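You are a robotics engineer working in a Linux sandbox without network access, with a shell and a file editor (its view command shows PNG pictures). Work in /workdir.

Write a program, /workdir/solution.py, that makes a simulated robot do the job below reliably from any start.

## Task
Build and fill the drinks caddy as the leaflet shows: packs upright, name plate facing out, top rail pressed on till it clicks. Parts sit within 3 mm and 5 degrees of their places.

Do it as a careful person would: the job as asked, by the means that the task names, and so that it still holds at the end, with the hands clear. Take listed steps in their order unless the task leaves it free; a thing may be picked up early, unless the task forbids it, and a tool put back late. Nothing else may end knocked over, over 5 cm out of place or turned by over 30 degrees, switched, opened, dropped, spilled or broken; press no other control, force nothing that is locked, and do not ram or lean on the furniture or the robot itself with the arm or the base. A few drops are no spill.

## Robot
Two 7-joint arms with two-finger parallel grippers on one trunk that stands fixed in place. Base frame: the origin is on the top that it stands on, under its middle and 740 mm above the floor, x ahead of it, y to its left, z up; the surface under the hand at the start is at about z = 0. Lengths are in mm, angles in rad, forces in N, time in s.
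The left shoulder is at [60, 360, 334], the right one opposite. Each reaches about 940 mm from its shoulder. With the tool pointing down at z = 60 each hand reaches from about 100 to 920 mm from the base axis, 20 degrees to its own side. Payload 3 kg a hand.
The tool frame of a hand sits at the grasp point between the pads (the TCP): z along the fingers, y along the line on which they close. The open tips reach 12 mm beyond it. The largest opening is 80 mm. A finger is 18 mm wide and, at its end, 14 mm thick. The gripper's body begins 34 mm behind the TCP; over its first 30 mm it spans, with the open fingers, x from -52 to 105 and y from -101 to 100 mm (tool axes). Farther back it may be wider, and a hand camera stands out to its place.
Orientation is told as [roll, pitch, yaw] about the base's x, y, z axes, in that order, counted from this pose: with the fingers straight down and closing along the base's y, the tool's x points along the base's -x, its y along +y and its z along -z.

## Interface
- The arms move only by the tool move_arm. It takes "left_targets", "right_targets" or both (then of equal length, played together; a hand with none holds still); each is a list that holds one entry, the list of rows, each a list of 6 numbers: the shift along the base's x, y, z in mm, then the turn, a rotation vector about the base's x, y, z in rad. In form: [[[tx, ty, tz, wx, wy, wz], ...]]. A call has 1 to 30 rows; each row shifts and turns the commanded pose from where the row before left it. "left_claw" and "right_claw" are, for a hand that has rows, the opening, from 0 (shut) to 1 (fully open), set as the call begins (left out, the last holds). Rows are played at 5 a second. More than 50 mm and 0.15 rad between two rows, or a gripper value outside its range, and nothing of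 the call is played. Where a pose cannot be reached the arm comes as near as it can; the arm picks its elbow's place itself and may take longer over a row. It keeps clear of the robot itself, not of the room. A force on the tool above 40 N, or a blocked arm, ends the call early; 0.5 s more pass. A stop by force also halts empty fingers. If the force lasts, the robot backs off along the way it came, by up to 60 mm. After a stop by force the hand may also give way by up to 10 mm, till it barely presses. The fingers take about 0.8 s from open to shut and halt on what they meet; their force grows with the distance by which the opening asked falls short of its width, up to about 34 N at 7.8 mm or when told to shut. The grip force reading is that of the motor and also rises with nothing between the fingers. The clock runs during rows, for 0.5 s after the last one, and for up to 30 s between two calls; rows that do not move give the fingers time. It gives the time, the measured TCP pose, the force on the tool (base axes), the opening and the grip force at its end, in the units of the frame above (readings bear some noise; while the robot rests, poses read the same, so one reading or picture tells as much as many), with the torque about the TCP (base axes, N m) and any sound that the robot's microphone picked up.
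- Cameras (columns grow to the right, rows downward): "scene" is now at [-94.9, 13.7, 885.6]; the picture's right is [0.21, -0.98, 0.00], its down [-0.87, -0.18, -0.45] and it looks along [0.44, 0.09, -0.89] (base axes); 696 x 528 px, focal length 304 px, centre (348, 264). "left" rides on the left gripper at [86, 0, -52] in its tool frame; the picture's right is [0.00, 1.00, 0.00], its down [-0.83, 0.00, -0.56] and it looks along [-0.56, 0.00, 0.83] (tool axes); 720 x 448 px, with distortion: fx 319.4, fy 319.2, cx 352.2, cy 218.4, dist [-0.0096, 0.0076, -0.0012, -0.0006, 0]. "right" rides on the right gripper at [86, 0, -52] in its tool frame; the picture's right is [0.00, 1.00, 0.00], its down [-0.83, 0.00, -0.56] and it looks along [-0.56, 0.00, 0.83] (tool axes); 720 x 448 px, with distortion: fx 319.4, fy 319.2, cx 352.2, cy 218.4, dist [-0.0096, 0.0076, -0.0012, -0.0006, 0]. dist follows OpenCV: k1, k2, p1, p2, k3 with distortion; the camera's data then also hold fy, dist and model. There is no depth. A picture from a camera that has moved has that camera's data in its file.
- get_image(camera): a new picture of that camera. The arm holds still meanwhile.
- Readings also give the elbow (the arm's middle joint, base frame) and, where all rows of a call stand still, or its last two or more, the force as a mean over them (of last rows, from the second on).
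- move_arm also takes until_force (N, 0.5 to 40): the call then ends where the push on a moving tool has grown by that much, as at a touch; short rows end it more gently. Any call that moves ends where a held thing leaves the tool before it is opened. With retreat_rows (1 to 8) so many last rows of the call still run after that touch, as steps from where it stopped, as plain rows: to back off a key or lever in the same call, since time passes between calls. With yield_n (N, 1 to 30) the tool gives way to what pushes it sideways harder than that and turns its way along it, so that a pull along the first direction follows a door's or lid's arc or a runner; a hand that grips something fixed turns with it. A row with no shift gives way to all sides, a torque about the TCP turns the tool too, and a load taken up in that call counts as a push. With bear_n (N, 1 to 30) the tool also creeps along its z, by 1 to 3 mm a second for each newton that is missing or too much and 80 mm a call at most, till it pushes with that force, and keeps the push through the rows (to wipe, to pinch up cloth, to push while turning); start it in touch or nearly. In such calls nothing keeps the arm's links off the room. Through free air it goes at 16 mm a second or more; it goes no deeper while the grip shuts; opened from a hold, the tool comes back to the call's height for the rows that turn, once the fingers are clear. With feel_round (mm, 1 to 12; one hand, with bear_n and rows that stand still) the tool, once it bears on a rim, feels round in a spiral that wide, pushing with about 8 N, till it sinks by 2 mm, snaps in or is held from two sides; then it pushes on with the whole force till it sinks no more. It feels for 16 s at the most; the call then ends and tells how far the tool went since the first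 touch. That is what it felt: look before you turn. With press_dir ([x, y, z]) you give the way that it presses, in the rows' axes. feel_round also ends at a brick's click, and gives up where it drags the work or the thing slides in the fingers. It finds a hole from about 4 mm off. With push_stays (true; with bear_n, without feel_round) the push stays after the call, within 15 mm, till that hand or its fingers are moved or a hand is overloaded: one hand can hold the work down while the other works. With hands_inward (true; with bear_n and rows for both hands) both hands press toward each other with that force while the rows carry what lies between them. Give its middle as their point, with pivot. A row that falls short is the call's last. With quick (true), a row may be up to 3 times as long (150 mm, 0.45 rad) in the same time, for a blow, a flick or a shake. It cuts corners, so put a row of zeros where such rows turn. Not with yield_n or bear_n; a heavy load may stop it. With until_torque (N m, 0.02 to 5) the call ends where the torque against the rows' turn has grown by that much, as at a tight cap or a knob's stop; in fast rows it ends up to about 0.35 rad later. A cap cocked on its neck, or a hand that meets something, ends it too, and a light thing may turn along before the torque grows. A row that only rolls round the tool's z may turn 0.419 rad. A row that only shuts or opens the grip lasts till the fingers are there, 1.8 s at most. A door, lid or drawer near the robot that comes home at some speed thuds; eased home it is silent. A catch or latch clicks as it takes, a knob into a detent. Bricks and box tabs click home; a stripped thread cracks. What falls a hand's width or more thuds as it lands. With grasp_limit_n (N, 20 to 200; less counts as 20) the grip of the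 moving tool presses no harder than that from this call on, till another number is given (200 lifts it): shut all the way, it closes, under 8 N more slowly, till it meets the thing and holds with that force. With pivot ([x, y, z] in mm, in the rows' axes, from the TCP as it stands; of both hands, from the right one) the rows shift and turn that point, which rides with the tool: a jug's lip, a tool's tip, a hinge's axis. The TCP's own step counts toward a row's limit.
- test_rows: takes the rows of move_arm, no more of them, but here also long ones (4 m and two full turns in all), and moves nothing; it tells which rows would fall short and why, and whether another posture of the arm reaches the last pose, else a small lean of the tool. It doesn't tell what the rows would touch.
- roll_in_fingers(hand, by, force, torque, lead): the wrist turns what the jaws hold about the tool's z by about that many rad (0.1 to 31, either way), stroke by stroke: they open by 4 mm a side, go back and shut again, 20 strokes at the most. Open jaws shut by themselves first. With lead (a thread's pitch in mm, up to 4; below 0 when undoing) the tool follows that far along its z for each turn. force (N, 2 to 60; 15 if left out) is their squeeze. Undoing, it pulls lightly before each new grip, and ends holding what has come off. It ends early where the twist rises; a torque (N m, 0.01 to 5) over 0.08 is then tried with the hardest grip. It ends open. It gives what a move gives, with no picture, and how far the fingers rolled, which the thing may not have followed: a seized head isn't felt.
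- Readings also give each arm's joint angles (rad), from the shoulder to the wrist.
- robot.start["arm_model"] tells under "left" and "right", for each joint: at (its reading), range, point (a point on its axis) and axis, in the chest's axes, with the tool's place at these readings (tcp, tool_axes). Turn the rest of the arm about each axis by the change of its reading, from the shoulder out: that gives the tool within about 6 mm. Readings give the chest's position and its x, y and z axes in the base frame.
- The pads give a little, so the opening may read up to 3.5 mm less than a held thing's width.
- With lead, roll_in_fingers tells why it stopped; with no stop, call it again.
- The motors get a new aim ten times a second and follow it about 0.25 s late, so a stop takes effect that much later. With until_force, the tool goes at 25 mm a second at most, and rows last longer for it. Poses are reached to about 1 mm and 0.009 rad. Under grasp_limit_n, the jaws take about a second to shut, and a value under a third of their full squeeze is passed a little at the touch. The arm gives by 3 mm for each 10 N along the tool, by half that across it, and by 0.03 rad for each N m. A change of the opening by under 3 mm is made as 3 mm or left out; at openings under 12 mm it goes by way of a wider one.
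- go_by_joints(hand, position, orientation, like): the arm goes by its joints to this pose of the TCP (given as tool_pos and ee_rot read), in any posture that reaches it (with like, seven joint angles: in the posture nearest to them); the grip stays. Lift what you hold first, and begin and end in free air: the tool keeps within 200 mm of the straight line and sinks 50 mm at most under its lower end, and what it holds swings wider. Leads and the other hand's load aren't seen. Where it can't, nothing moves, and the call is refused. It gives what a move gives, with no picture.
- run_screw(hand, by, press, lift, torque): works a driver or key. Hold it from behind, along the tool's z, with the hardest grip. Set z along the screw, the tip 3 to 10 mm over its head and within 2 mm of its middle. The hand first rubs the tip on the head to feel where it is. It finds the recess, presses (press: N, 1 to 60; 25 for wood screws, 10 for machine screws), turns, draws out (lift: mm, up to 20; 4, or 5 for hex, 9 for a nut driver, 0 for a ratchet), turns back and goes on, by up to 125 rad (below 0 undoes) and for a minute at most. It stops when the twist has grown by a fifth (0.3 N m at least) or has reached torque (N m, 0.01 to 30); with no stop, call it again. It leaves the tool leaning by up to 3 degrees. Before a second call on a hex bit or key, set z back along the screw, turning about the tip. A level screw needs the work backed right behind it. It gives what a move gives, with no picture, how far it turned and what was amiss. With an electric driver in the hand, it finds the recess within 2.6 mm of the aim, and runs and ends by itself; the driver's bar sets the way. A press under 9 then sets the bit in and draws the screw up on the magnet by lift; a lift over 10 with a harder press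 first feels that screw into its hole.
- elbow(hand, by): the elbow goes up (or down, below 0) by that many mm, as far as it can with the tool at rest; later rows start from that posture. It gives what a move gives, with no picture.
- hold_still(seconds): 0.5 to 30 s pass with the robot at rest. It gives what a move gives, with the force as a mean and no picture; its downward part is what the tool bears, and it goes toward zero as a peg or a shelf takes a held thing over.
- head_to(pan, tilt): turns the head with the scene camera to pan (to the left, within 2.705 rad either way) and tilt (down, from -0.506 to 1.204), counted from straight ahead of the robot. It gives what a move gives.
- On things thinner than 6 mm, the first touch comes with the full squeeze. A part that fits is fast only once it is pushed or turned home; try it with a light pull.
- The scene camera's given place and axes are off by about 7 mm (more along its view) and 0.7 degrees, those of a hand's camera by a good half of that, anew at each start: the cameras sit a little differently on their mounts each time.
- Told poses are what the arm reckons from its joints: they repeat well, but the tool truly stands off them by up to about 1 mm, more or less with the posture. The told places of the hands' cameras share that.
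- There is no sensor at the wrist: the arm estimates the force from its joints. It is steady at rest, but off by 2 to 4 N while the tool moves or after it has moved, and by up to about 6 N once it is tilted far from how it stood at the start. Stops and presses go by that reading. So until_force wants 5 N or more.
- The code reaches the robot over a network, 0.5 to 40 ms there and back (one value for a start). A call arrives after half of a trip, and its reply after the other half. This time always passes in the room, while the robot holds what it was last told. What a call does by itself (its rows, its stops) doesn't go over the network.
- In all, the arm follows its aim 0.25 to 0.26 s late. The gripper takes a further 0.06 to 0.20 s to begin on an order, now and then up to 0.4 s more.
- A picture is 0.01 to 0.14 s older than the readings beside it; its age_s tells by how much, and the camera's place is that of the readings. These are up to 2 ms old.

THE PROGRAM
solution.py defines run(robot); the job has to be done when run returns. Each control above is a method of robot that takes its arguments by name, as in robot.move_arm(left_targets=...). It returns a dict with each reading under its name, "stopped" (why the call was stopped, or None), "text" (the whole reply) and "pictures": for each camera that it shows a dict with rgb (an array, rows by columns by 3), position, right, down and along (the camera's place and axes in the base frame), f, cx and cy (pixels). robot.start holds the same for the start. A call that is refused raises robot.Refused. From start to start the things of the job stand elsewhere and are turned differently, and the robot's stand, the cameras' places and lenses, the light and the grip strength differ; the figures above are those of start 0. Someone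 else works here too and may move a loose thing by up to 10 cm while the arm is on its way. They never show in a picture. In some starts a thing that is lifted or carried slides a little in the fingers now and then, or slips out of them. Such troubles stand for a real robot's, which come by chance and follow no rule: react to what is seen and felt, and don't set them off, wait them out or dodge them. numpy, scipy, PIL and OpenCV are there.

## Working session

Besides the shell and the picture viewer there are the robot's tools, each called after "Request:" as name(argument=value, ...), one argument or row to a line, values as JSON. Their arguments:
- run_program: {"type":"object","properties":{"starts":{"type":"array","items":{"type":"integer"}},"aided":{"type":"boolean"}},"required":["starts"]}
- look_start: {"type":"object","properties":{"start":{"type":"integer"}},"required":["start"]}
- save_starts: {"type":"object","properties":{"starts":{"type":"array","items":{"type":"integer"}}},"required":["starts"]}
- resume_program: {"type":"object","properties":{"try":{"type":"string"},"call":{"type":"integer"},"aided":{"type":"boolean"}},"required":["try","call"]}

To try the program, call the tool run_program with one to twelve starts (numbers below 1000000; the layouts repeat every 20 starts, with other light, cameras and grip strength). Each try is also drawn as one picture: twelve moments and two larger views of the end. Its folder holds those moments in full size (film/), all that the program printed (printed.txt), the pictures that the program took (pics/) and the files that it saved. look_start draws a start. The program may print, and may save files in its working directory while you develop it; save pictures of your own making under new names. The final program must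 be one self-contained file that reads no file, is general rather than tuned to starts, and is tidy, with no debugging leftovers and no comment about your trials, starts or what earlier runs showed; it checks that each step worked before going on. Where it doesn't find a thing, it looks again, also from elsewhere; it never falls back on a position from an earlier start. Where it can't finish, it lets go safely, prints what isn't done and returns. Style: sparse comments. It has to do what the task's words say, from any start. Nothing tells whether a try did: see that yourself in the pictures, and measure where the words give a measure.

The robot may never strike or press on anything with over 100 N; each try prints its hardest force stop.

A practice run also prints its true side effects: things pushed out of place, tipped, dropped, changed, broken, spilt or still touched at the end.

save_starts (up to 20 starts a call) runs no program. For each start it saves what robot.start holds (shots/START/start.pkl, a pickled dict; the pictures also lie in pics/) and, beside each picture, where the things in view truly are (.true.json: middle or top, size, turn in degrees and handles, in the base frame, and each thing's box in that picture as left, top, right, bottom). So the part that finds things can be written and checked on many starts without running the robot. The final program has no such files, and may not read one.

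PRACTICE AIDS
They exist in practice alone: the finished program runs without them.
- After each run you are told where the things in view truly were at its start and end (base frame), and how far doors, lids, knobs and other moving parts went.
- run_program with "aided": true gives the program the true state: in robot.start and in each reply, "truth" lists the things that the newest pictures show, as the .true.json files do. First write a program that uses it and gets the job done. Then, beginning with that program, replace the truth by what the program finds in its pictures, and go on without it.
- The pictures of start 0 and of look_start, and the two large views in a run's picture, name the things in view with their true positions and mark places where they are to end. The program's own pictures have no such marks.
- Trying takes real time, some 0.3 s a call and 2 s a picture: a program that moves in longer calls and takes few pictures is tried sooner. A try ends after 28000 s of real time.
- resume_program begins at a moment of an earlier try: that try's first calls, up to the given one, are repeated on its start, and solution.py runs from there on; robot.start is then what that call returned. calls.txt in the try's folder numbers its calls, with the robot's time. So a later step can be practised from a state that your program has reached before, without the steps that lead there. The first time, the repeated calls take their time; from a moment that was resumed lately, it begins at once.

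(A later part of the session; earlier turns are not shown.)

```bash
cd /workdir && wc -l src/*.py dev/*.py && cat src/a_geom.py src/b_parts.py
```

```text
   169 src/a_geom.py
   146 src/b_parts.py
   207 src/c_vision.py
   162 src/d_search.py
   131 src/e_arm.py
   111 src/f_cell.py
   215 src/g_scene.py
   154 src/h_handling.py
   189 src/i_job.py
    40 dev/cal0.py
   133 dev/dbg.py
    42 dev/dry.py
    26 dev/ds.py
    32 dev/dv.py
     4 dev/ed.py
    15 dev/fake.py
    21 dev/k1.py
    35 dev/kin0.py
    31 dev/m1.py
    41 dev/m2.py
    54 dev/m3.py
    24 dev/m4.py
    33 dev/metro.py
    23 dev/mont.py
    23 dev/mot0.py
    22 dev/mot1.py
    13 dev/om.py
    24 dev/probe.py
    25 dev/run_survey.py
    16 dev/rv.py
     7 dev/t1.py
     3 dev/t2.py
    16 dev/t3.py
    31 dev/t4.py
    47 dev/t5.py
    20 dev/t6.py
    11 dev/t7.py
     9 dev/t8.py
    22 dev/t9.py
    23 dev/vis0.py
  2350 total
"""Builds and fills the drinks caddy: name plate, walls, dividers, packs, top rail."""
import itertools
from collections import namedtuple

import cv2
import numpy as np
from scipy.optimize import linear_sum_assignment
from scipy.sparse.csgraph import dijkstra
from scipy.spatial.transform import Rotation

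PI = np.pi
EX, EY, EZ = np.eye(3)
CORNERS = np.array(list(itertools.product((-1.0, 1.0), repeat=3)))


class Trouble(Exception):
    """A step did not work."""


# ---------------------------------------------------------------- geometry

def rot(vector):
    return cv2.Rodrigues(np.asarray(vector, float))[0]


def rotvec(matrix):
    return Rotation.from_matrix(matrix).as_rotvec()


def pose(p=(0, 0, 0), R=np.eye(3)):
    T = np.eye(4)
    T[:3, :3], T[:3, 3] = R, p
    return T


def flat(x, y, z, yaw=0.0):
    return pose((x, y, z), rot(EZ * yaw))


def inv(T):
    return pose(-T[:3, :3].T @ T[:3, 3], T[:3, :3].T)


def apply(T, points):
    return np.asarray(points) @ T[:3, :3].T + T[:3, 3]


def shifted(T, by):
    return pose(T[:3, 3] + by, T[:3, :3])


def nudged(T, twist):
    """T shifted and turned about its own origin, in outer axes."""
    return pose(T[:3, 3] + twist[:3], rot(twist[3:]) @ T[:3, :3])


def gap(A, B):
    """The twist that takes A to B."""
    return np.r_[B[:3, 3] - A[:3, 3], rotvec(B[:3, :3] @ A[:3, :3].T)]


def line(A, B, step=45.0, turn=0.13):
    """Evenly spaced poses after A, up to B."""
    twist = gap(A, B)
    count = max(1, int(np.ceil(max(norm(twist[:3]) / step, norm(twist[3:]) / turn))))
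    return [nudged(A, twist * (k + 1) / count) for k in range(count)]


def yaw_of(T):
    return np.arctan2(T[1, 0], T[0, 0])


def wrap(angle):
    return (angle + PI) % (2 * PI) - PI


def norm(v):
    return np.linalg.norm(v, axis=-1)


def around(middle, half):
    return middle - half, middle + half


def box(x, y, z):
    return np.array([x, y, z], float).T


def hidden(eye, points, boxes):
    """Whether a box lies between the eye and each point."""
    ray = (points - eye)[:, None, :]
    ray = np.where(np.abs(ray) < 1e-9, 1e-9, ray)
    a, b = (boxes[:, 0] - eye) / ray, (boxes[:, 1] - eye) / ray
    enter, leave = np.minimum(a, b).max(-1), np.maximum(a, b).min(-1)
    return ((enter < leave) & (leave > 0) & (enter < 1)).any(-1)


def solids(boxes, poses):
    """The boxes at each pose, as rows of middle, half sizes and axes."""
    poses = np.reshape(poses, (-1, 4, 4))
    middle = boxes.mean(1) @ poses[:, :3, :3].transpose(0, 2, 1) + poses[:, None, :3, 3]
    half = np.tile((boxes[:, 1] - boxes[:, 0]) / 2, (len(poses), 1))
    return np.c_[middle.reshape(-1, 3), half, np.repeat(poses[:, :3, :3].reshape(-1, 9), len(boxes), 0)]


def separations(first, second, cap):
    """For each solid of the first set, its least gap to the second (below 0: overlap), or cap if that is less."""
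    axes = second[:, 6:].reshape(-1, 3, 3)
    local = np.einsum("abi,bij->abj", first[:, None, :3] - second[:, :3], axes)
    i, j = np.nonzero((np.abs(local) - second[:, 3:6]).max(-1) - norm(first[:, None, 3:6]) < cap)
    a, b = first[i], second[j]
    back = a[:, 6:].reshape(-1, 3, 3).transpose(0, 2, 1)
    C = back @ axes[j]
    t = back @ (b[:, :3] - a[:, :3])[..., None]
    A, ha, hb = np.abs(C), a[:, 3:6, None], b[:, None, 3:6]
    p, q = [1, 2, 0], [2, 0, 1]
    faces = np.maximum(np.abs(t[..., 0]) - ha[..., 0] - (A * hb).sum(2),
                       np.abs((C * t).sum(1)) - hb[:, 0] - (A * ha).sum(1))
    crossed = (np.abs(t[:, q] * C[:, p] - t[:, p] * C[:, q]) - ha[:, p] * A[:, q] - ha[:, q] * A[:, p]
               - hb[..., p] * A[..., q] - hb[..., q] * A[..., p])
    crossed = np.where(A < 0.999, crossed / np.sqrt(np.maximum(1 - C ** 2, 1e-6)), -np.inf)
    least = np.full(len(first), float(cap))
    np.minimum.at(least, i, np.maximum(faces.max(1), crossed.max((1, 2))))
    return least


def separation(first, second, cap=60.0):
    return separations(first, second, cap).min()


class Shape:
    """Solid boxes and the edges that show in a picture, in a part's own axes."""

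    def __init__(self, boxes):
        self.boxes = np.array(boxes, float)
        self.lo, self.hi = self.boxes[:, 0].min(0), self.boxes[:, 1].max(0)
        self.edges, self.posts = np.zeros((0, 13)), []

    def edge(self, a, b, face, other, bright=0):
        """An edge between two faces; bright is 1 where `face` is the brighter side, -1 where darker."""
        a, b = np.array(a, float), np.array(b, float)
        cuts = np.linspace(a, b, int(np.ceil(norm(b - a) / 12)) + 1)
        rows = [np.r_[p, q, face, other, bright] for p, q in zip(cuts, cuts[1:])]
        self.edges = np.vstack([self.edges, rows])

    def rim(self, x, y, z, up=1, hole=False, bright=0, trim=0.8):
        """The four edges round a level rectangle."""
        out = -1 if hole else 1
        for i, s in enumerate((-out, out)):
            self.edge((x[0] + trim, y[i], z), (x[1] - trim, y[i], z), up * EZ, s * EY, bright)
            self.edge((x[i], y[0] + trim, z), (x[i], y[1] - trim, z), up * EZ, s * EX, bright)

    def uprights(self, x, y, z, notch=False):
        for (i, sx), (j, sy) in itertools.product(enumerate((-1, 1)), repeat=2):
            self.edge((x[i], y[j], z[0]), (x[i], y[j], z[1]), sy * EY, (-sx if notch else sx) * EX)

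    def outline(self, eye):
        """The edges, and the flanks of the dark round posts as seen from eye."""
        rows = [self.edges]
        for x, radius, z0, z1 in self.posts:
            toward = np.r_[eye[0] - x, eye[1], 0]
            near = min(radius / norm(toward), 0.9)
            toward /= norm(toward)
            cuts = np.linspace(z0, z1, int((z1 - z0) / 12) + 2)
            for side in (-1, 1):
                out = toward * near + side * np.cross(EZ, toward) * np.sqrt(1 - near ** 2)
                p = x * EX + radius * out
                rows.append([np.r_[p + a * EZ, p + b * EZ, toward, out, -1] for a, b in zip(cuts, cuts[1:])])
        return np.vstack(rows)


# ---------------------------------------------------------------- parts (mm; x along the part, z up from its foot)

TRAY_TOP, BASE_TOP, GROOVE_FLOOR, WALL_TOP = 10.0, 18.0, 10.0, 64.0
SIDE_Y, PLATE_Y, ROW_Y = 41.0, -61.0, 23.0
NOTCH_X = (-112.0, -56.0, 0.0, 56.0, 112.0)
CELL_X = (-84.0, -28.0, 28.0, 84.0)
PEG_X, PEG_HEIGHT, NOTCH_DEPTH, NOTCH_HALF = 84.0, 14.0, 23.2, 3.6
BACK_ROW = ("berry", "coffee", "chai", "malt")
FRONT_ROW = ("orange", "cocoa", "lemon", "mint")
TINTS = {"berry": (0.34, 0.26), "coffee": (0.10, -0.17), "chai": (0.81, -0.23), "malt": (-0.20, 0.25),
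         "orange": (0.49, -0.87), "cocoa": (0.41, -0.37), "lemon": (0.17, -1.14), "mint": (-0.29, -0.47)}


def slot_shape():
    shape = Shape([box((-138, 138), (-70, 70), (0, BASE_TOP))])
    shape.rim(around(0, 45.5), around(PLATE_Y, 2.65), BASE_TOP, hole=True, bright=1)
    return shape


def base_shape():
    shape = slot_shape()
    shape.rim((-138, 138), (-70, 70), BASE_TOP)
    for y, half in ((-SIDE_Y, 3.75), (0, 8.75), (SIDE_Y, 3.75)):
        shape.rim(around(0, 127.75), around(y, half), BASE_TOP, hole=True, bright=1)
    return shape


def leaflet_shape():
    shape = Shape([box((-210, 210), (0, 4), (0, 297))])
    for side in (-1, 1):
        shape.edge((210 * side, 0, 3), (210 * side, 0, 294), -EY, side * EX, bright=1)
    shape.edge((-208, 0, 297), (208, 0, 297), -EY, EZ, bright=1)
    shape.edge((-208, 0, 0), (208, 0, 0), -EY, -EZ)
    return shape


def block_shape(length, thickness, height):
    x, y = around(0, length / 2), around(0, thickness / 2)
    shape = Shape([box(x, y, (0, height))])
    shape.rim(x, y, height)
    shape.rim(x, y, 0, up=-1)
    shape.uprights(x, y, (1, height - 1))
    return shape


def wall_shape(thickness, pegs=()):
    y, top = around(0, thickness / 2), WALL_TOP - GROOVE_FLOOR
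    floor = top - NOTCH_DEPTH
    ends = [-127] + [x + s * NOTCH_HALF for x in NOTCH_X for s in (-1, 1)] + [127]
    teeth = list(zip(ends[::2], ends[1::2]))
    shape = Shape([box((-127, 127), y, (0, floor))] + [box(x, y, (floor, top)) for x in teeth]
                  + [box(around(x, 4), (-4, 4), (top, top + PEG_HEIGHT)) for x in pegs])
    for x in teeth:
        shape.rim((x[0] + 0.6, x[1] - 0.6), y, top)
    for x in NOTCH_X:
        shape.uprights(around(x, NOTCH_HALF), y, (floor + 1, top - 2), notch=True)
        for side in y:
            shape.edge((x - 3, side, floor), (x + 3, side, floor), EZ, np.sign(side) * EY)
    shape.uprights((-127, 127), y, (9, top - 2))
    shape.posts = [(x, 3.95, top + 2, top + PEG_HEIGHT - 2) for x in pegs]
    return shape


def divider_shape():
    y, top = (-3, 3), WALL_TOP - BASE_TOP
    notches = [around(-SIDE_Y, NOTCH_HALF), around(0, 5 + NOTCH_HALF), around(SIDE_Y, NOTCH_HALF)]
    ends = [-53, *np.ravel(notches), 53]
    shape = Shape([box((-53, 53), y, (NOTCH_DEPTH, top))]
                  + [box(x, y, (0, NOTCH_DEPTH)) for x in zip(ends[::2], ends[1::2])])
    shape.rim((-53, 53), y, top)
    shape.uprights((-53, 53), y, (1, top - 1))
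    for x in notches:
        shape.uprights(x, y, (10, NOTCH_DEPTH - 1), notch=True)
        for side in y:
            shape.edge((x[0] + 1, side, NOTCH_DEPTH), (x[1] - 1, side, NOTCH_DEPTH), -EZ, np.sign(side) * EY)
    return shape


def rail_shape():
    x, y, z = around(0, 93.4), around(0, 7.6), (58.0, 72.4)
    shape = Shape([box(x, y, z)] + [box(around(s * PEG_X, 6), (-6, 6), (0, z[0])) for s in (-1, 1)])
    shape.rim(x, y, z[1], trim=2)
    shape.rim(x, y, z[0], up=-1, trim=2)
    shape.uprights(x, y, (z[0] + 2, z[1] - 2))
    for s in (-1, 1):
        shape.posts.append((s * PEG_X, 7.9, 3, z[0] - 3))
        for angle in np.arange(8) * PI / 4:
            out = rot(EZ * angle) @ EX
            middle, half = s * PEG_X * EX + 7.7 * out, 2.2 * np.cross(EZ, out)
            shape.edge(middle - half, middle + half, -EZ, out)
    return shape


def built_shape(parts):
    """The base with the edges of the given (shape, pose) parts added, and without the rims that they fill."""
    built = Shape(BASE.boxes)
    built.edges = BASE.edges
    for shape, T in parts:
        local = apply(inv(T), (built.edges[:, :3] + built.edges[:, 3:6]) / 2)
        covered = ((local > shape.lo - 1.5) & (local < shape.hi + 1.5)).all(1) & (built.edges[:, 12] > 0)
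        e = shape.edges
        added = np.c_[apply(T, e[:, :3]), apply(T, e[:, 3:6]), e[:, 6:9] @ T[:3, :3].T, e[:, 9:12] @ T[:3, :3].T, e[:, 12]]
        built.edges = np.vstack([built.edges[~covered], added])
    return built


BASE, SIDE, MIDDLE = base_shape(), wall_shape(6), wall_shape(16, (-PEG_X, PEG_X))
DIVIDER, RAIL = divider_shape(), rail_shape()
PLATE, PACK, SLOT, LEAFLET = block_shape(90, 4, 34), block_shape(46, 26, 82), slot_shape(), leaflet_shape()
TRAY = Shape([box((-141, 141), (-141, 141), (0, TRAY_TOP))])
RESTS = (np.eye(3), rot(EX * PI / 2), rot(EY * PI / 2))
ABOUT_FACE, HEAD_DOWN = flat(0, 0, 0, PI), pose((0, 0, 82), rot(EY * PI))
LEAFLET_LEAN, LEAFLET_X = np.radians(30), 492.0

# The hand in the tool's axes: palm, body, camera, the box opposite it, wrist.
HAND = np.array([box((-20, 20), (-101, 101), (-58, -34)), box((-31, 31), (-103, 103), (-105, -58)),
                 box((20, 106), (-18, 18), (-95, -36)), box((-53, -20), (-20, 20), (-90, -34)),
                 box((-52, 52), (-52, 52), (-165, -105)), box((-70, 70), (-70, 70), (-290, -165))])

# The room: table, back wall, shelf, the robot's two columns and its camera mast.
ROOM = np.array([box((-200, 900), (-1200, 1200), (-100, 0)), box((728, 900), (-1200, 1200), (0, 900)),
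                 box((425, 900), (-1200, 1200), (640, 900)), box((-100, 60), (-60, 60), (0, 900)),
                 box((-100, 118), (305, 415), (0, 400)), box((-100, 118), (-415, -305), (0, 400))])


def finger_boxes(width):
    """Both fingers in the tool's axes, as stacked boxes."""
    steps = ((12, 2, 0, 15), (2, -7, 0, 18), (-7, -20, 7, 23), (-20, -40, 10, 27))
    return np.array([box((-10, 10), sorted((s * (width / 2 + inner), s * (width / 2 + outer))), (z1, z0))
                     for s in (-1, 1) for z0, z1, inner, outer in steps])


def hand(poses, width):
    return solids(np.vstack([HAND, finger_boxes(width)]), poses)


class Thing:
    def __init__(self, name, shape, T):
        self.name, self.shape, self.T = name, shape, T
        self.home, self.lost = None, False

    @property
    def middle(self):
        return apply(self.T, (self.shape.lo + self.shape.hi) / 2)
```

```bash
cd /workdir && cat src/c_vision.py
```

```text
# ---------------------------------------------------------------- fitting shapes to pictures

PIXEL_NOISE = 0.7
POSE_NOISE = np.array([0.4, 0.4, 0.4, 0.001, 0.001, 0.001])
MOUNT_NOISE = np.array([3, 3, 4, 0.007, 0.007, 0.007])
RESTING = np.array([8, 8, 0.7, 0.003, 0.003, 0.1])
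ANYHOW = np.array([8, 8, 6, 0.1, 0.1, 0.1])
GROW = np.array([[-1.0], [1.0]])


def camera_pose(picture):
    axes = np.array([picture[k] for k in ("right", "down", "along")]).T
    return pose(picture["position"], Rotation.from_matrix(axes).as_matrix())


class View:
    """One picture of a hand camera, with the tool's pose when it was taken."""

    def __init__(self, picture, arm):
        self.arm, self.rgb = arm, picture["rgb"].astype(np.float32)
        self.told = camera_pose(picture)
        self.tool = self.told @ inv(arm.mount)
        self.f = np.array([picture["f"], picture.get("fy", picture["f"])])
        self.centre = np.array([picture["cx"], picture["cy"]])
        self.dist = np.array(picture.get("dist", np.zeros(5)), float)
        self.size = np.array(self.rgb.shape[1::-1])
        self.free = np.zeros(self.rgb.shape[:2], np.uint8)
        self.free[4:-4, 4:-4] = 1
        for low, high in finger_boxes(arm.width) + GROW * (1.5 + arm.doubt):
            corners = self.project(apply(self.tool, np.where(CORNERS > 0, high, low)))
            cv2.fillConvexPoly(self.free, cv2.convexHull(corners.astype(np.int32)), 0)

    @property
    def camera(self):
        return self.told @ self.arm.mount_error

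    def project(self, points):
        c = apply(inv(self.camera), points)
        z = np.maximum(c[..., 2], 1.0)
        x, y = c[..., 0] / z, c[..., 1] / z
        r = np.minimum(x * x + y * y, 3.0)
        k1, k2, p1, p2 = self.dist[:4]
        g = 1 + r * (k1 + r * k2)
        uv = np.stack([x * g + 2 * p1 * x * y + p2 * (r + 2 * x * x),
                       y * g + 2 * p2 * x * y + p1 * (r + 2 * y * y)], -1)
        return np.where(c[..., 2:] > 10, uv * self.f + self.centre, -1e3)

    def sample(self, uv, image=None):
        image = self.rgb if image is None else image
        grid = uv.reshape(len(uv), -1, 2).astype(np.float32)
        out = cv2.remap(image, grid, None, cv2.INTER_LINEAR, borderMode=cv2.BORDER_REPLICATE)
        return out.reshape(uv.shape[:-1] + image.shape[2:])

    def sees(self, points, screens=()):
        """Which points lie in the picture and behind neither the fingers nor a (shape, pose) of screens."""
        ok = self.sample(self.project(points), self.free) > 0
        for shape, T in screens:
            back = inv(T)
            ok[ok] = ~hidden(apply(back, self.camera[:3, 3]), apply(back, points[ok]), shape.boxes - GROW * 0.6)
        return ok


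class Edges:
    """Contrast profiles across the visible edges of a shape, in one view."""
    STEP = 0.5

    def __init__(self, view, shape, T, reach, screens=()):
        R, camera = T[:3, :3], view.camera
        e = shape.outline(apply(inv(T), camera[:3, 3]))
        a, b = apply(T, e[:, :3]), apply(T, e[:, 3:6])
        ray = camera[:3, 3] - (a + b) / 2
        ray /= norm(ray)[:, None]
        facing = np.stack([(ray * (e[:, k:k + 3] @ R.T)).sum(1) for k in (6, 9)], 1)
        along = view.project(b) - view.project(a)
        ok = (facing.max(1) > 0.05) & (norm(along) > 2.5)
        ok &= view.sees(np.vstack([a, b]), [(shape, T), *screens]).reshape(2, -1).all(0)
        self.view, self.index, self.count = view, np.flatnonzero(ok), ok.sum()
        if not self.count:
            return
        e, a, b, along, facing = e[ok], a[ok], b[ok], along[ok], facing[ok]
        self.points, self.weight = (a + b) / 2, np.minimum(norm(along), 20) / 20
        runs = np.abs(e[:, 3:6] - e[:, :3]).argmax(1)
        totals = np.bincount(runs, self.weight)
        self.share = self.weight * np.minimum(np.sqrt(totals.max() / totals[runs]), 4)
        normal = along[:, ::-1] * (1, -1) / norm(along)[:, None]
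        c = apply(inv(camera), self.points)
        slope = normal * view.f / c[:, 2:]
        self.slope = np.c_[slope, -(slope * c[:, :2]).sum(1) / c[:, 2]] @ camera[:3, :3].T

        self.half = int(reach / self.STEP) + 2
        offsets = np.arange(-self.half - 2, self.half + 3) * self.STEP
        spots = view.project(a[:, None] + (b - a)[:, None] * np.linspace(0.05, 0.95, 9)[:, None])
        colour = view.sample(spots[:, :, None] + normal[:, None, None] * offsets[:, None]).mean(1)
        change = (colour[:, 4:] + colour[:, 3:-1] - colour[:, 1:-3] - colour[:, :-4]) / 3
        change /= colour.mean(2, keepdims=True).mean(1, keepdims=True) + 12
        grey = change.mean(2)
        tint = norm(change - grey[..., None])
        inward = -np.sign((self.slope * (e[:, 9:12] @ R.T)).sum(1))
        sign = (e[:, 12] * inward * (facing[:, 0] > 0.05))[:, None]
        grey = np.where(sign == 0, grey, np.maximum(grey * sign, 0))
        self.contrast = np.hypot(grey, np.where(sign == 0, 1.0, 0.5) * tint)
        self.response = self.contrast ** 2 / (self.contrast ** 2 + 0.04 ** 2)
        self.crest = self.response * (self.contrast / (cv2.dilate(self.contrast, np.ones((1, 9))) + 1e-6)) ** 2

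    def jacobian(self, origin):
        return np.c_[self.slope, np.cross(self.points - origin, self.slope)]

    def score(self, origin, twists, slack):
        """Summed edge evidence, within slack pixels, with the shape moved by each twist."""
        crest = cv2.GaussianBlur(cv2.dilate(self.crest, np.ones((1, 2 * int(slack) + 1))), (0, 1), slack + 0.3)
        k = np.rint(twists @ self.jacobian(origin).T / self.STEP).astype(int)
        return crest[np.arange(self.count), np.clip(k + self.half, 0, 2 * self.half)] @ self.share

    def match(self, spread):
        """Offset in pixels to the likeliest contrast peak of each edge, and that peak's response."""
        c = self.contrast
        at = np.arange(1 - self.half, self.half) * self.STEP
        peak = (c[:, 1:-1] >= c[:, :-2]) & (c[:, 1:-1] > c[:, 2:])
        merit = peak * np.sqrt(c[:, 1:-1]) * np.exp(-0.5 * (at / spread) ** 2)
        k, rows = merit.argmax(1), np.arange(self.count)
        lo, mid, hi = c[rows, k], c[rows, k + 1], c[rows, k + 2]
        fine = np.clip(0.5 * (lo - hi) / np.minimum(lo - 2 * mid + hi, -1e-9), -0.5, 0.5)
        return at[k] + fine * self.STEP, self.response[rows, k + 1] * peak[rows, k]

    def equations(self, origin, spread, loose=True):
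        """Normal equations for the shape's twist about origin; loose allows for the error of the told pose."""
        offset, response = self.match(spread)
        w = self.weight * response * np.maximum(1 - (offset / (2 * spread)) ** 2, 0) ** 2 / PIXEL_NOISE ** 2
        J = self.jacobian(origin)
        H, g = J.T @ (J * w[:, None]), J.T @ (w * offset)
        keep = np.eye(6) - loose * H @ np.linalg.inv(H + np.diag(POSE_NOISE ** -2.0))
        return keep @ H, keep @ g


def edges_in(views, shape, T, reach, screens=()):
    return [edges for edges in (Edges(view, shape, T, reach, screens) for view in views) if edges.count > 2]


def support(views, shape, T, screens=()):
    """The share of the shape's visible edges that the pictures bear out."""
    found = edges_in(views, shape, T, 3, screens)
    total = sum((e.crest[:, e.half - 1:e.half + 2].max(1) * e.share).sum() for e in found)
    return total / (sum(e.share.sum() for e in found) + 1.5)


def snap(views, shape, T, spans, screens=(), axes=np.eye(3)):
    """T moved to where the edges agree best, within spans (a twist's six limits, in axes)."""
    spans, turn = np.array(spans, float), np.kron(np.eye(2), axes)
    found = edges_in(views, shape, T, 0, screens)
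    if not found:
        return T
    pace = np.abs(np.vstack([edges.jacobian(T[:3, 3]) for edges in found]) @ turn)
    found = edges_in(views, shape, T, np.percentile(pace @ spans, 90) + 3, screens)
    pace = np.percentile(pace, 95, axis=0)
    slack = 0.8
    while np.prod(2 * np.ceil(spans * pace / slack) + 1) > 4000:
        slack *= 1.15
    counts = np.ceil(spans * pace / slack)
    cell, best = spans / np.maximum(counts, 1), np.zeros((1, 6))
    while True:
        grid = np.stack(np.meshgrid(*[np.arange(-n, n + 1) for n in counts]), -1).reshape(-1, 6)
        twists = np.unique((best[:, None] + grid * cell).reshape(-1, 6).round(6), axis=0)
        score = sum(edges.score(T[:3, 3], twists @ turn.T, slack) for edges in found)
        score *= 1 - 0.04 * norm(twists / (spans + 1e-9)) ** 2
        best = twists[np.argsort(-score)[:max(8, 2000 // 3 ** np.count_nonzero(spans))]]
        if slack < 1:
            return nudged(T, turn @ best[0])
        slack, cell, counts = slack / 2, cell / 2, np.minimum(counts, 1)


def fit(views, shape, T, sigmas=RESTING, screens=(), spreads=(2, 1.3, 1), prior=None, axes=np.eye(3)):
    """The pose that suits the edges best; sigmas (in axes) tell how far it may lie from the prior."""
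    prior = T if prior is None else prior
    turn = np.kron(np.eye(2), axes)
    stiffness = turn @ np.diag(np.asarray(sigmas) ** -2.0) @ turn.T
    for spread in spreads:
        H, g = stiffness.copy(), stiffness @ gap(T, prior)
        for edges in edges_in(views, shape, T, 2 * spread + 1, screens):
            h, pull = edges.equations(T[:3, 3], spread)
            H, g = H + h, g + pull
        T = nudged(T, np.linalg.solve(H, g))
    return T


def calibrate(arm, views, thing):
    """Finds how the hand's camera truly sits, together with the pose of a resting thing."""
    shape, prior = thing.shape, thing.T
    stiffness = np.r_[MOUNT_NOISE, RESTING] ** -2.0
    for spans in ((16, 16, 12, 0, 0, 0.04), (7, 7, 5, 0, 0, 0.02), (4, 4, 3, 0, 0, 0.01), None, None, None):
        H, g = np.diag(stiffness), stiffness * np.r_[gap(arm.mount_error, np.eye(4)), gap(thing.T, prior)]
        for view in views:
            T = thing.T
            if spans:
                T = fit([view], shape, snap([view], shape, T, spans), (5, 5, 5, 0.01, 0.01, 0.02))
            if support([view], shape, T) < 0.45:
                continue
            h, pull = Edges(view, shape, T, 3).equations(T[:3, 3], 1)
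            R, arm_of_turn = view.camera[:3, :3], T[:3, 3] - view.camera[:3, 3]
            A = np.c_[-np.kron(np.eye(2), R), np.eye(6)]
            A[:3, 3:6] = -np.cross(R.T, arm_of_turn).T
            H, g = H + A.T @ h @ A, g + A.T @ (pull + h @ gap(thing.T, T))
        step = np.linalg.solve(H, g)
        arm.mount_error = arm.mount_error @ pose(step[:3], rot(step[3:6]))
        thing.T = nudged(thing.T, step[6:])
    return np.sqrt(np.diag(np.linalg.inv(H)))[:6]
```

```bash
cd /workdir && cat src/d_search.py src/e_arm.py src/f_cell.py
```

```text
# ---------------------------------------------------------------- searching the pictures

class Level:
    """What the views agree to see in one level plane: edge strength by direction, on a grid."""
    DIRECTIONS = 24

    def __init__(self, views, z, region, step, blur=3):
        self.views, self.z, self.step = views, z, step
        self.xs, self.ys = (np.arange(lo, hi, step) for lo, hi in region)
        grid = np.stack(np.meshgrid(self.xs, self.ys, [z], indexing="ij"), -1)[:, :, 0]
        self.pixels = [view.project(grid).astype(np.float32) for view in views]
        self.seen = [cv2.erode(view.sample(uv, view.free), np.ones((3, 3))) for view, uv in zip(views, self.pixels)]
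        self.strength = np.zeros((self.DIRECTIONS,) + grid.shape[:2], np.float32)
        angles = np.arange(self.DIRECTIONS) * 2 * PI / self.DIRECTIONS
        for view, uv, seen in zip(views, self.pixels, self.seen):
            image = cv2.GaussianBlur(np.log(view.sample(uv) + 12), (0, 0), 0.7)
            gx, gy = (cv2.Sobel(image, cv2.CV_32F, *order) / 8 for order in ((0, 1), (1, 0)))
            xx, xy, yy = (cv2.blur((a * b).mean(2), (2, 2)) for a, b in ((gx, gx), (gx, gy), (gy, gy)))
            energy = xx + yy
            scale = seen / (0.5 * energy + 0.5 * cv2.dilate(energy, np.ones((3, 3))) + 0.03 ** 2)
            for k, angle in enumerate(angles):
                lined = ((yy - xx) * float(np.cos(angle)) - 2 * xy * float(np.sin(angle))) * scale
                self.strength[k] += cv2.dilate(np.maximum(lined, 0) ** 2, np.ones((blur, blur)))
        self.count = np.sum(self.seen, 0, dtype=np.float32) + 0.7
        self.strength /= self.count

    def mean(self, images):
        return sum(v.sample(uv, image) * seen[..., None]
                   for v, uv, seen, image in zip(self.views, self.pixels, self.seen, images)) / self.count[..., None]

    def match(self, lines, yaws):
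        """For each grid point, how well an outline (rows of middle and direction) fits there at best, and its yaw."""
        lengthwise = np.abs(lines[:, 2 + np.abs(lines[:, 2:]).sum(0).argmax()]) > 0.5
        weights = np.where(lengthwise, 0.7 / lengthwise.sum(), 0.3 / (~lengthwise).sum()).astype(np.float32)
        pad = int(norm(lines[:, :2]).max() / self.step) + 2
        padded = np.pad(self.strength, ((0, 0), (pad, pad), (pad, pad)))
        rows, columns = self.count.shape
        best, turned = np.zeros((2, rows, columns), np.float32)
        for yaw in yaws:
            R = rot(EZ * yaw)[:2, :2]
            offsets = np.rint(lines[:, :2] @ R.T / self.step).astype(int) + pad
            kinds = np.rint((np.arctan2(lines[:, 3], lines[:, 2]) + yaw) / PI * self.DIRECTIONS).astype(int)
            score = np.zeros_like(best)
            for (i, j), k, weight in zip(offsets, kinds % self.DIRECTIONS, weights):
                score += weight * padded[k, i:i + rows, j:j + columns]
            turned[score > best] = yaw
            best = np.maximum(best, score)
        return best, turned

    def peaks(self, score, turned, count, half):
        """The best places, at most two within each outline of these half sizes."""
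        size = 2 * int(4 / self.step) + 1
        i, j = np.nonzero((score >= cv2.dilate(score, np.ones((size, size)))) & (score > 0))
        found = []
        for k in np.argsort(-score[i, j])[:30 * count]:
            T = flat(self.xs[i[k]], self.ys[j[k]], self.z, turned[i[k], j[k]])
            if sum((np.abs(apply(inv(other), T[:3, 3])[:2]) < half + 4).all() for other in found) < 2:
                found.append(T)
            if len(found) == count:
                break
        return found


def top_outline(shape, R=np.eye(3)):
    """For a shape resting with axes R: the edges of its upper face, and the heights of that face and of its foot."""
    a, b = shape.edges[:, :3] @ R.T, shape.edges[:, 3:6] @ R.T
    middle = (shape.lo + shape.hi) / 2 @ R.T
    level = np.abs(a[:, 2] - b[:, 2]) < 0.1
    top = a[level, 2].max()
    upper = level & (a[:, 2] > top - 0.5)
    lines = np.c_[((a + b) / 2 - middle)[upper, :2], ((b - a) / norm(b - a)[:, None])[upper, :2]]
    return lines, pose((-middle[0], -middle[1], -top), R), top - (np.array([shape.lo, shape.hi]) @ R[2]).min()


def candidates(views, shape, floor, region, count, R=np.eye(3), step=1.5, yaws=(0, PI), blur=3):
    """Poses where the shape may rest on the floor height, the likeliest first."""
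    lines, below, height = top_outline(shape, R)
    reach = norm(lines[:, :2]).max()
    level = Level(views, floor + height, np.array(region) + (-reach, reach), step, blur)
    score, turned = level.match(lines[::len(lines) // 80 + 1], np.arange(*yaws, blur * step / reach))
    return [T @ below for T in level.peaks(score, turned, count, np.abs(lines[:, :2]).max(0))]


def overlaps(shape, T, others, by=2.0):
    return any(separation(solids(shape.boxes, T), solids(other.boxes, at), 1) < -by for other, at in others)


def polish(views, shape, T, screens, may_lean):
    """The pose near T that the pictures bear out best, after its support."""
    T = fit(views, shape, snap(views, shape, T, (3, 3, 1.5, 0, 0, 0.02), screens), RESTING, screens)
    score = support(views, shape, T, screens)
    if may_lean and score > 0.35:
        turn = 18 / np.max(shape.hi - shape.lo)
        leant = fit(views, shape, snap(views, shape, T, (3, 3, 3, turn, turn, turn), screens), ANYHOW, screens)
        if support(views, shape, leant, screens) > score + 0.05:
            return support(views, shape, leant, screens), leant
    return score, T


def search(views, shape, region, count, floors, rests, screens):
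    """Up to count poses where the pictures show the shape, apart from the screens and each other, after their supports."""
    rough = [fit(views, shape, T, spreads=(3, 2, 1.3, 1)) for floor in floors for R in rests
             for T in candidates(views, shape, floor, region, 2 * count + 2, R)]
    solid = [screen for screen in screens if screen[0] is not BASE]
    kept = []
    for T in sorted(rough, key=lambda T: -support(views, shape, T)):
        if len(kept) < count and not overlaps(shape, T, solid + kept):
            kept.append((shape, T))
    found = [polish(views, shape, T, [*screens, *kept[:k], *kept[k + 1:]], len(rests) > 1) for k, (_, T) in enumerate(kept)]
    found.sort(key=lambda item: -item[0])
    return [(score, T) for k, (score, T) in enumerate(found)
            if not overlaps(shape, T, [*screens, *((shape, better) for _, better in found[:k])], 3)]


def patches(views, shape, T, axis, side, screens):
    """One face of a block as each view shows it: colours at about 2 mm, which of them are seen, and how squarely."""
    half = (shape.hi - shape.lo) / 2
    spans = [np.linspace(2 - h, h - 2, int(h)) for h in np.delete(half, axis)]
    grid = np.insert(np.stack(np.meshgrid(*spans, indexing="ij"), -1), axis, side * half[axis], -1)
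    points = apply(T, grid + shape.lo + half)
    for view in views:
        ray = view.camera[:3, 3] - points.mean((0, 1))
        facing = side * ray @ T[:3, axis] / norm(ray)
        if facing > 0.25:
            seen = view.sees(points.reshape(-1, 3), screens).reshape(points.shape[:2])
            if seen.mean() > 0.3:
                yield view.sample(view.project(points)), seen, facing


def tint_of(views, T, screens):
    """A pack's colour, as the logarithms of red and of blue over green."""
    total, weight = np.zeros(2), 1e-6
    for axis, side in itertools.product(range(3), (-1, 1)):
        for rgb, seen, facing in patches(views, PACK, T, axis, side, screens):
            w = facing ** 2 * np.sqrt(seen.sum())
            total += w * np.median(np.log((rgb[seen][:, [0, 2]] + 5) / (rgb[seen][:, 1:2] + 5)), 0)
            weight += w
    return total / weight


def uprightness(views, T, screens):
    """Above 0 where the cup that is printed on a pack's wide faces lies in the half that T takes for the lower."""
    votes = []
    for side in (-1, 1):
        for rgb, seen, facing in patches(views, PACK, T, 1, side, screens):
            if seen[3:-3, 14:27].mean() > 0.9:
                grey = np.log(rgb.mean(2) + 8)
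                ink = np.abs(grey[9:14].mean(0) - (grey[:2].mean(0) + grey[-2:].mean(0)) / 2)
                lower, upper = ink[13:18].mean(), ink[-18:-13].mean()
                votes.append(facing * (lower - upper) / (lower + upper + 0.1))
    return sum(votes)


def lettering(views, T, side, screens):
    """How strongly one face of the name plate is printed, or None if no view shows it."""
    marks = []
    for rgb, seen, _ in patches(views, PLATE, T, 1, side, screens):
        if seen[5:-5, 6:13].mean() > 0.8:
            marks.append(np.abs(np.diff(np.log(rgb.mean(2) + 8), axis=0))[5:-5, 6:13].mean())
    return max(marks, default=None)


# ---------------------------------------------------------------- arms

DOWN = np.diag([-1.0, 1.0, -1.0])
STILL = [0.0] * 6


def pointing(yaw, tilt=0.0):
    """Tool axes; a tilt above 0 leans the wrist away from the camera's side."""
    return rot(EZ * yaw) @ rot(EY * tilt) @ DOWN


class Arm:
    def __init__(self, robot, side):
        self.robot, self.side = robot, side
        start, model = robot.start, robot.start["arm_model"][side]
        chest = pose(start["chest position"], np.array(start["chest axes"]).T)
        self.zero, self.limits = np.array(model["at"]), np.array(model["range"])
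        self.points, self.axes = apply(chest, model["point"]), np.array(model["axis"]) @ chest[:3, :3].T
        self.axes /= norm(self.axes)[:, None]
        self.zero_tool = chest @ pose(model["tcp"], np.array(model["tool_axes"]).T)
        self.shoulder = self.points[0]
        self.clicks = 0
        self.read(start)
        self.aim, self.opening = self.T, self.width
        self.mount = inv(self.T) @ camera_pose(start["pictures"][side])
        self.mount_error, self.doubt = np.eye(4), 6.0
        self.held = self.grasp = self.span = None

    def read(self, reply):
        side = self.side
        self.T = pose(reply[side + "_tool_pos"], Rotation.from_euler("xyz", reply[side + "_ee_rot"]).as_matrix() @ DOWN)
        self.q, self.width = np.array(reply[side + "_joint angles"]), reply[side + "_width"]
        self.force, self.stopped, self.text = np.array(reply[side + "_force"]), reply["stopped"], reply["text"]
        self.clicks += "click" in self.text

    def forward(self, q):
        """Tool poses, and each joint's point and axis, for rows of joint angles."""
        R, t = np.tile(np.eye(3), (len(q), 1, 1)), np.zeros((len(q), 3))
        points, axes = np.empty((2, len(q), 7, 3))
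        for i in range(7):
            points[:, i], axes[:, i] = R @ self.points[i] + t, R @ self.axes[i]
            R = R @ Rotation.from_rotvec(np.outer(q[:, i] - self.zero[i], self.axes[i])).as_matrix()
            t = points[:, i] - R @ self.points[i]
        T = np.tile(np.eye(4), (len(q), 1, 1))
        T[:, :3, :3], T[:, :3, 3] = R, t
        return T @ self.zero_tool, points, axes

    def postures(self, targets):
        """Joint angles with the elbow straight up for each tool pose, and how awkward each is (over 10: out of reach)."""
        targets = np.reshape(targets, (-1, 4, 4))
        wrist = targets[:, :3, 3] - 210 * targets[:, :3, 2] - self.shoulder
        q = np.tile([0.0, 0.35, 0.0, 2.0, 0.0, 0.8, 0.0], (len(targets), 1))
        q[:, 0] = np.arctan2(wrist[:, 1], wrist[:, 0]) * self.axes[0, 2]
        turn = self.forward(q)[0][:, :3, :3].transpose(0, 2, 1) @ targets[:, :3, :3]
        q[:, 6] = np.arctan2(turn[:, 1, 0] - turn[:, 0, 1], turn[:, 0, 0] + turn[:, 1, 1])
        q[:, 6] *= np.sign(self.axes[6] @ self.zero_tool[:3, 2])
        for _ in range(25):
            T, points, axes = self.forward(q)
            error = np.c_[(targets[:, :3, 3] - T[:, :3, 3]) / 300,
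                          rotvec(targets[:, :3, :3] @ T[:, :3, :3].transpose(0, 2, 1))]
            J = np.concatenate([np.cross(axes, T[:, None, :3, 3] - points) / 300, axes], 2)
            J[:, 2] = 0
            step = (J @ np.linalg.solve(J.transpose(0, 2, 1) @ J + 1e-3 * np.eye(6), error[..., None]))[..., 0]
            q += step / np.maximum(1, np.abs(step).max(1, keepdims=True) / 0.35)
            if np.abs(step).max() < 1e-5:
                break
        middle = self.limits.mean(1)
        q = middle + wrap(q - middle)
        slack = np.c_[q - self.limits[:, 0], self.limits[:, 1] - q, (q[:, 3] - 0.55) / 2,
                      norm(np.cross(axes[:, 4], axes[:, 6])) - 0.05]
        cost = (np.maximum(1 - slack / 0.35, 0) ** 2).sum(1) * 3 + 0.2 * q[:, 4] ** 2
        return q, np.where((slack.min(1) < 0.05) | (norm(error) > 2e-3), 100, cost)

    def rows(self, rows, opening=None, **options):
        """Plays rows of shifts and turns; tells whether something stopped them."""
        if opening is not None:
            self.opening = min(opening, 80)
            options[self.side + "_claw"] = float(self.opening / 80)
        for first in range(0, len(rows), 30):
            part = [[float(value) for value in row] for row in rows[first:first + 30]]
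            self.read(self.robot.move_arm(**{self.side + "_targets": [part]}, **options))
            path = list(itertools.accumulate(np.array(part), nudged, initial=self.aim))
            self.aim = path[-1]
            if self.stopped and "row's line" in self.stopped:
                path = [T for a, b in zip(path, path[1:]) for T in [a, *line(a, b, 0.25, 0.002)]]
                self.aim = min(path, key=lambda T: norm(gap(T, self.T) * (1, 1, 1, 100, 100, 100)))
            elif self.stopped:
                self.aim = self.T
            if self.held and self.width < self.span - min(4, 0.7 * self.span):
                thing, self.held = self.held, None
                thing.T, thing.lost = self.T @ inv(self.grasp), True
                raise Trouble("it slipped out of the fingers")
            if self.stopped:
                return True
        return False

    def follow(self, poses, opening=None, rest=0, **options):
        rows = [gap(a, b) for a, b in zip([self.aim, *poses], poses)]
        return self.rows(rows + [STILL] * rest, opening, **options)

    def shift(self, by, step=45.0, opening=None, rest=0, **options):
        return self.follow(line(self.aim, shifted(self.aim, by), step), opening, rest, **options)

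    def arrived(self, T):
        error = gap(self.T, T)
        return norm(error[:3]) < 5 and norm(error[3:]) < 0.04

    def sweep(self, q, poses):
        """Rows' poses from one pose to another, along the path that turning the joints evenly gives."""
        def reached(shares):
            return self.forward(q[0] + np.outer(shares, q[1] - q[0]))[0]

        shares = np.linspace(0, 1, 41)
        dense = reached(shares)
        steps = np.maximum(norm(np.diff(dense[:, :3, 3], axis=0)) / 44,
                           norm(rotvec(dense[1:, :3, :3] @ dense[:-1, :3, :3].transpose(0, 2, 1))) / 0.135)
        length = np.r_[0, np.cumsum(steps)]
        shares = np.r_[np.interp(np.linspace(0, length[-1], int(length[-1]) + 2)[1:-1], length, shares), 1]
        before, after = gap(dense[0], poses[0]), gap(dense[-1], poses[1])
        path = [nudged(T, before + s * (after - before)) for T, s in zip(reached(shares), shares)]
        return [T for a, b in zip([poses[0], *path], path) for T in line(a, b, 49, 0.148)]

    def viewpoint(self, at, distance, yaw, tilt):
        """The tool pose that aims the camera at a point."""
        R = pointing(yaw, tilt)
        return pose(np.asarray(at, float) - R @ (distance * self.mount[:3, 2] + self.mount[:3, 3]), R)

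    def look(self):
        return View(self.robot.get_image(camera=self.side)["pictures"][self.side], self)


# ---------------------------------------------------------------- moving about the table

class Cell:
    """The two arms, what is known to stand round them, and safe ways between poses."""

    def __init__(self, robot):
        self.robot = robot
        self.arms = {side: Arm(robot, side) for side in ("left", "right")}
        self.things, self.parked = [], set()
        unknown = Shape([box((100, 600), (-520, 660), (0, 105))])
        envelope = Shape([box((-330, 330), (-2, 2), (0, 300))])
        self.outlines = [Thing("parts", unknown, np.eye(4)), Thing("leaflet", envelope, leaning(LEAFLET_X, 180))]

    def obstacles(self, skip=(), floor=True):
        rows = [solids(thing.shape.boxes, thing.T) for thing in self.things + self.outlines
                if thing not in skip and not thing.lost]
        return np.vstack([solids(ROOM if floor else ROOM[1:], np.eye(4))] + rows)

    def clearance(self, arm, poses):
        """The gap that the hand and its load leave at each of these tool poses."""
        moving = [hand(poses, arm.width), hand(poses, arm.opening)]
        if arm.held:
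            moving.append(solids(arm.held.shape.boxes, np.array(poses) @ inv(arm.grasp)))
        obstacles = self.obstacles([arm.held])
        return np.min([separations(part, obstacles, 30).reshape(len(poses), -1).min(1) for part in moving], 0)

    def waypoints(self, arm, ends):
        """The two ends, then poses above them and high between them, with their joint angles."""
        raised = [shifted(T, EZ * by) for T in ends for by in (30, 70, 120, 170) if T[2, 3] + by < 330]
        q, cost = arm.postures(ends + raised)
        q[0] = q[0] if cost[0] < 10 else arm.q
        if cost[1] > 10:
            raise Trouble("the place is out of the %s hand's reach" % arm.side)
        upright = arm.postures([pose(arm.shoulder * (1, 1, 0) + (reach, 0, z), DOWN)
                                for reach in (380, 480, 600) for z in (210, 300)])[0]
        high = np.array([[turn, *bent[1:6], roll] for bent in upright for roll in q[:2, 6]
                         for turn in np.linspace(q[0, 0], q[1, 0], 4)])
        kept = [k for k in range(len(q)) if k < 2 or cost[k] < 10]
        return np.array([*np.array(ends + raised)[kept], *arm.forward(high)[0]]), np.vstack([q[kept], high])

    def route(self, arm, target):
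        """The shortest way to the target that keeps clear of everything, by more the farther it is from its ends."""
        poses, q = self.waypoints(arm, [arm.aim, target])
        room = self.clearance(arm, poses)

        def clear(path, margin):
            away = norm(np.array(path)[:, None, :3, 3] - poses[:2, :3, 3])
            return self.clearance(arm, path) >= np.minimum((room[:2] - 2 + 0.12 * away).min(1), margin)

        for margin in (22, 8):
            length = norm(poses[:, None, :3, 3] - poses[:, :3, 3]) / 60 + np.abs(q[:, None] - q).max(2) / 0.2 + 2
            length[:, ~clear(poses, margin)] = 0
            legs = {}
            while True:
                previous = dijkstra(length, indices=0, return_predecessors=True)[1]
                if previous[1] < 0:
                    break
                way = [1]
                while way[0]:
                    way.insert(0, previous[way[0]])
                for a, b in zip(way, way[1:]):
                    if (a, b) not in legs:
                        path = legs[a, b] = arm.sweep(q[[a, b]], poses[[a, b]])
                        dense = [T for A, B in zip([poses[a], *path], path) for T in line(A, B, 20, 0.08)]
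                        length[a, b] *= clear(dense, margin).all()
                if all(length[a, b] for a, b in zip(way, way[1:])):
                    return [T for a, b in zip(way, way[1:]) for T in [*legs[a, b], poses[b]]]
        raise Trouble("the %s hand has no clear way" % arm.side)

    def travel(self, arm, target, opening=None):
        for other in self.arms.values():
            if other is not arm and other.side not in self.parked:
                self.park(other)
        self.parked.discard(arm.side)
        self.go(arm, target, opening, 1)

    def go(self, arm, target, opening=None, rest=0):
        arm.opening = arm.opening if opening is None else opening
        arm.follow(self.route(arm, target), opening, rest)
        if not arm.arrived(target):
            raise Trouble("the %s hand fell short" % arm.side)

    def park(self, arm):
        outward = np.sign(arm.shoulder[1])
        self.go(arm, pose(arm.shoulder * (1, 1, 0) + (300, 290 * outward, 290), pointing(0.3 * outward)))
        self.parked.add(arm.side)

    def view(self, arm, T):
        self.travel(arm, T, None if arm.held else 80)
        return arm.look()

    def usable(self, arm, poses, margin=25.0, awkward=3.0):
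        """Those of the poses that the arm reaches with room to spare, the easiest first."""
        cost, room = arm.postures(poses)[1], self.clearance(arm, poses)
        return [poses[k] for k in np.argsort(cost) if cost[k] < awkward and room[k] > margin]

    def varied(self, arm, poses, count):
        """A few usable poses that differ most in their axes, in an order that is quick to visit."""
        poses = self.usable(arm, poses)
        chosen = poses[:1]
        while len(chosen) < min(count, len(poses)):
            chosen.append(max(poses, key=lambda T: min(norm(gap(T, other)[3:]) for other in chosen)))
        rolls = arm.postures(chosen)[0][:, 6] if chosen else []
        chosen = [chosen[k] for k in np.argsort(rolls)]
        return chosen[::-1] if chosen and arm.q[6] > np.mean(rolls) else chosen


def leaning(x, y):
    return flat(x, y, 5, -PI / 2) @ pose(R=rot(-EX * LEAFLET_LEAN))
```

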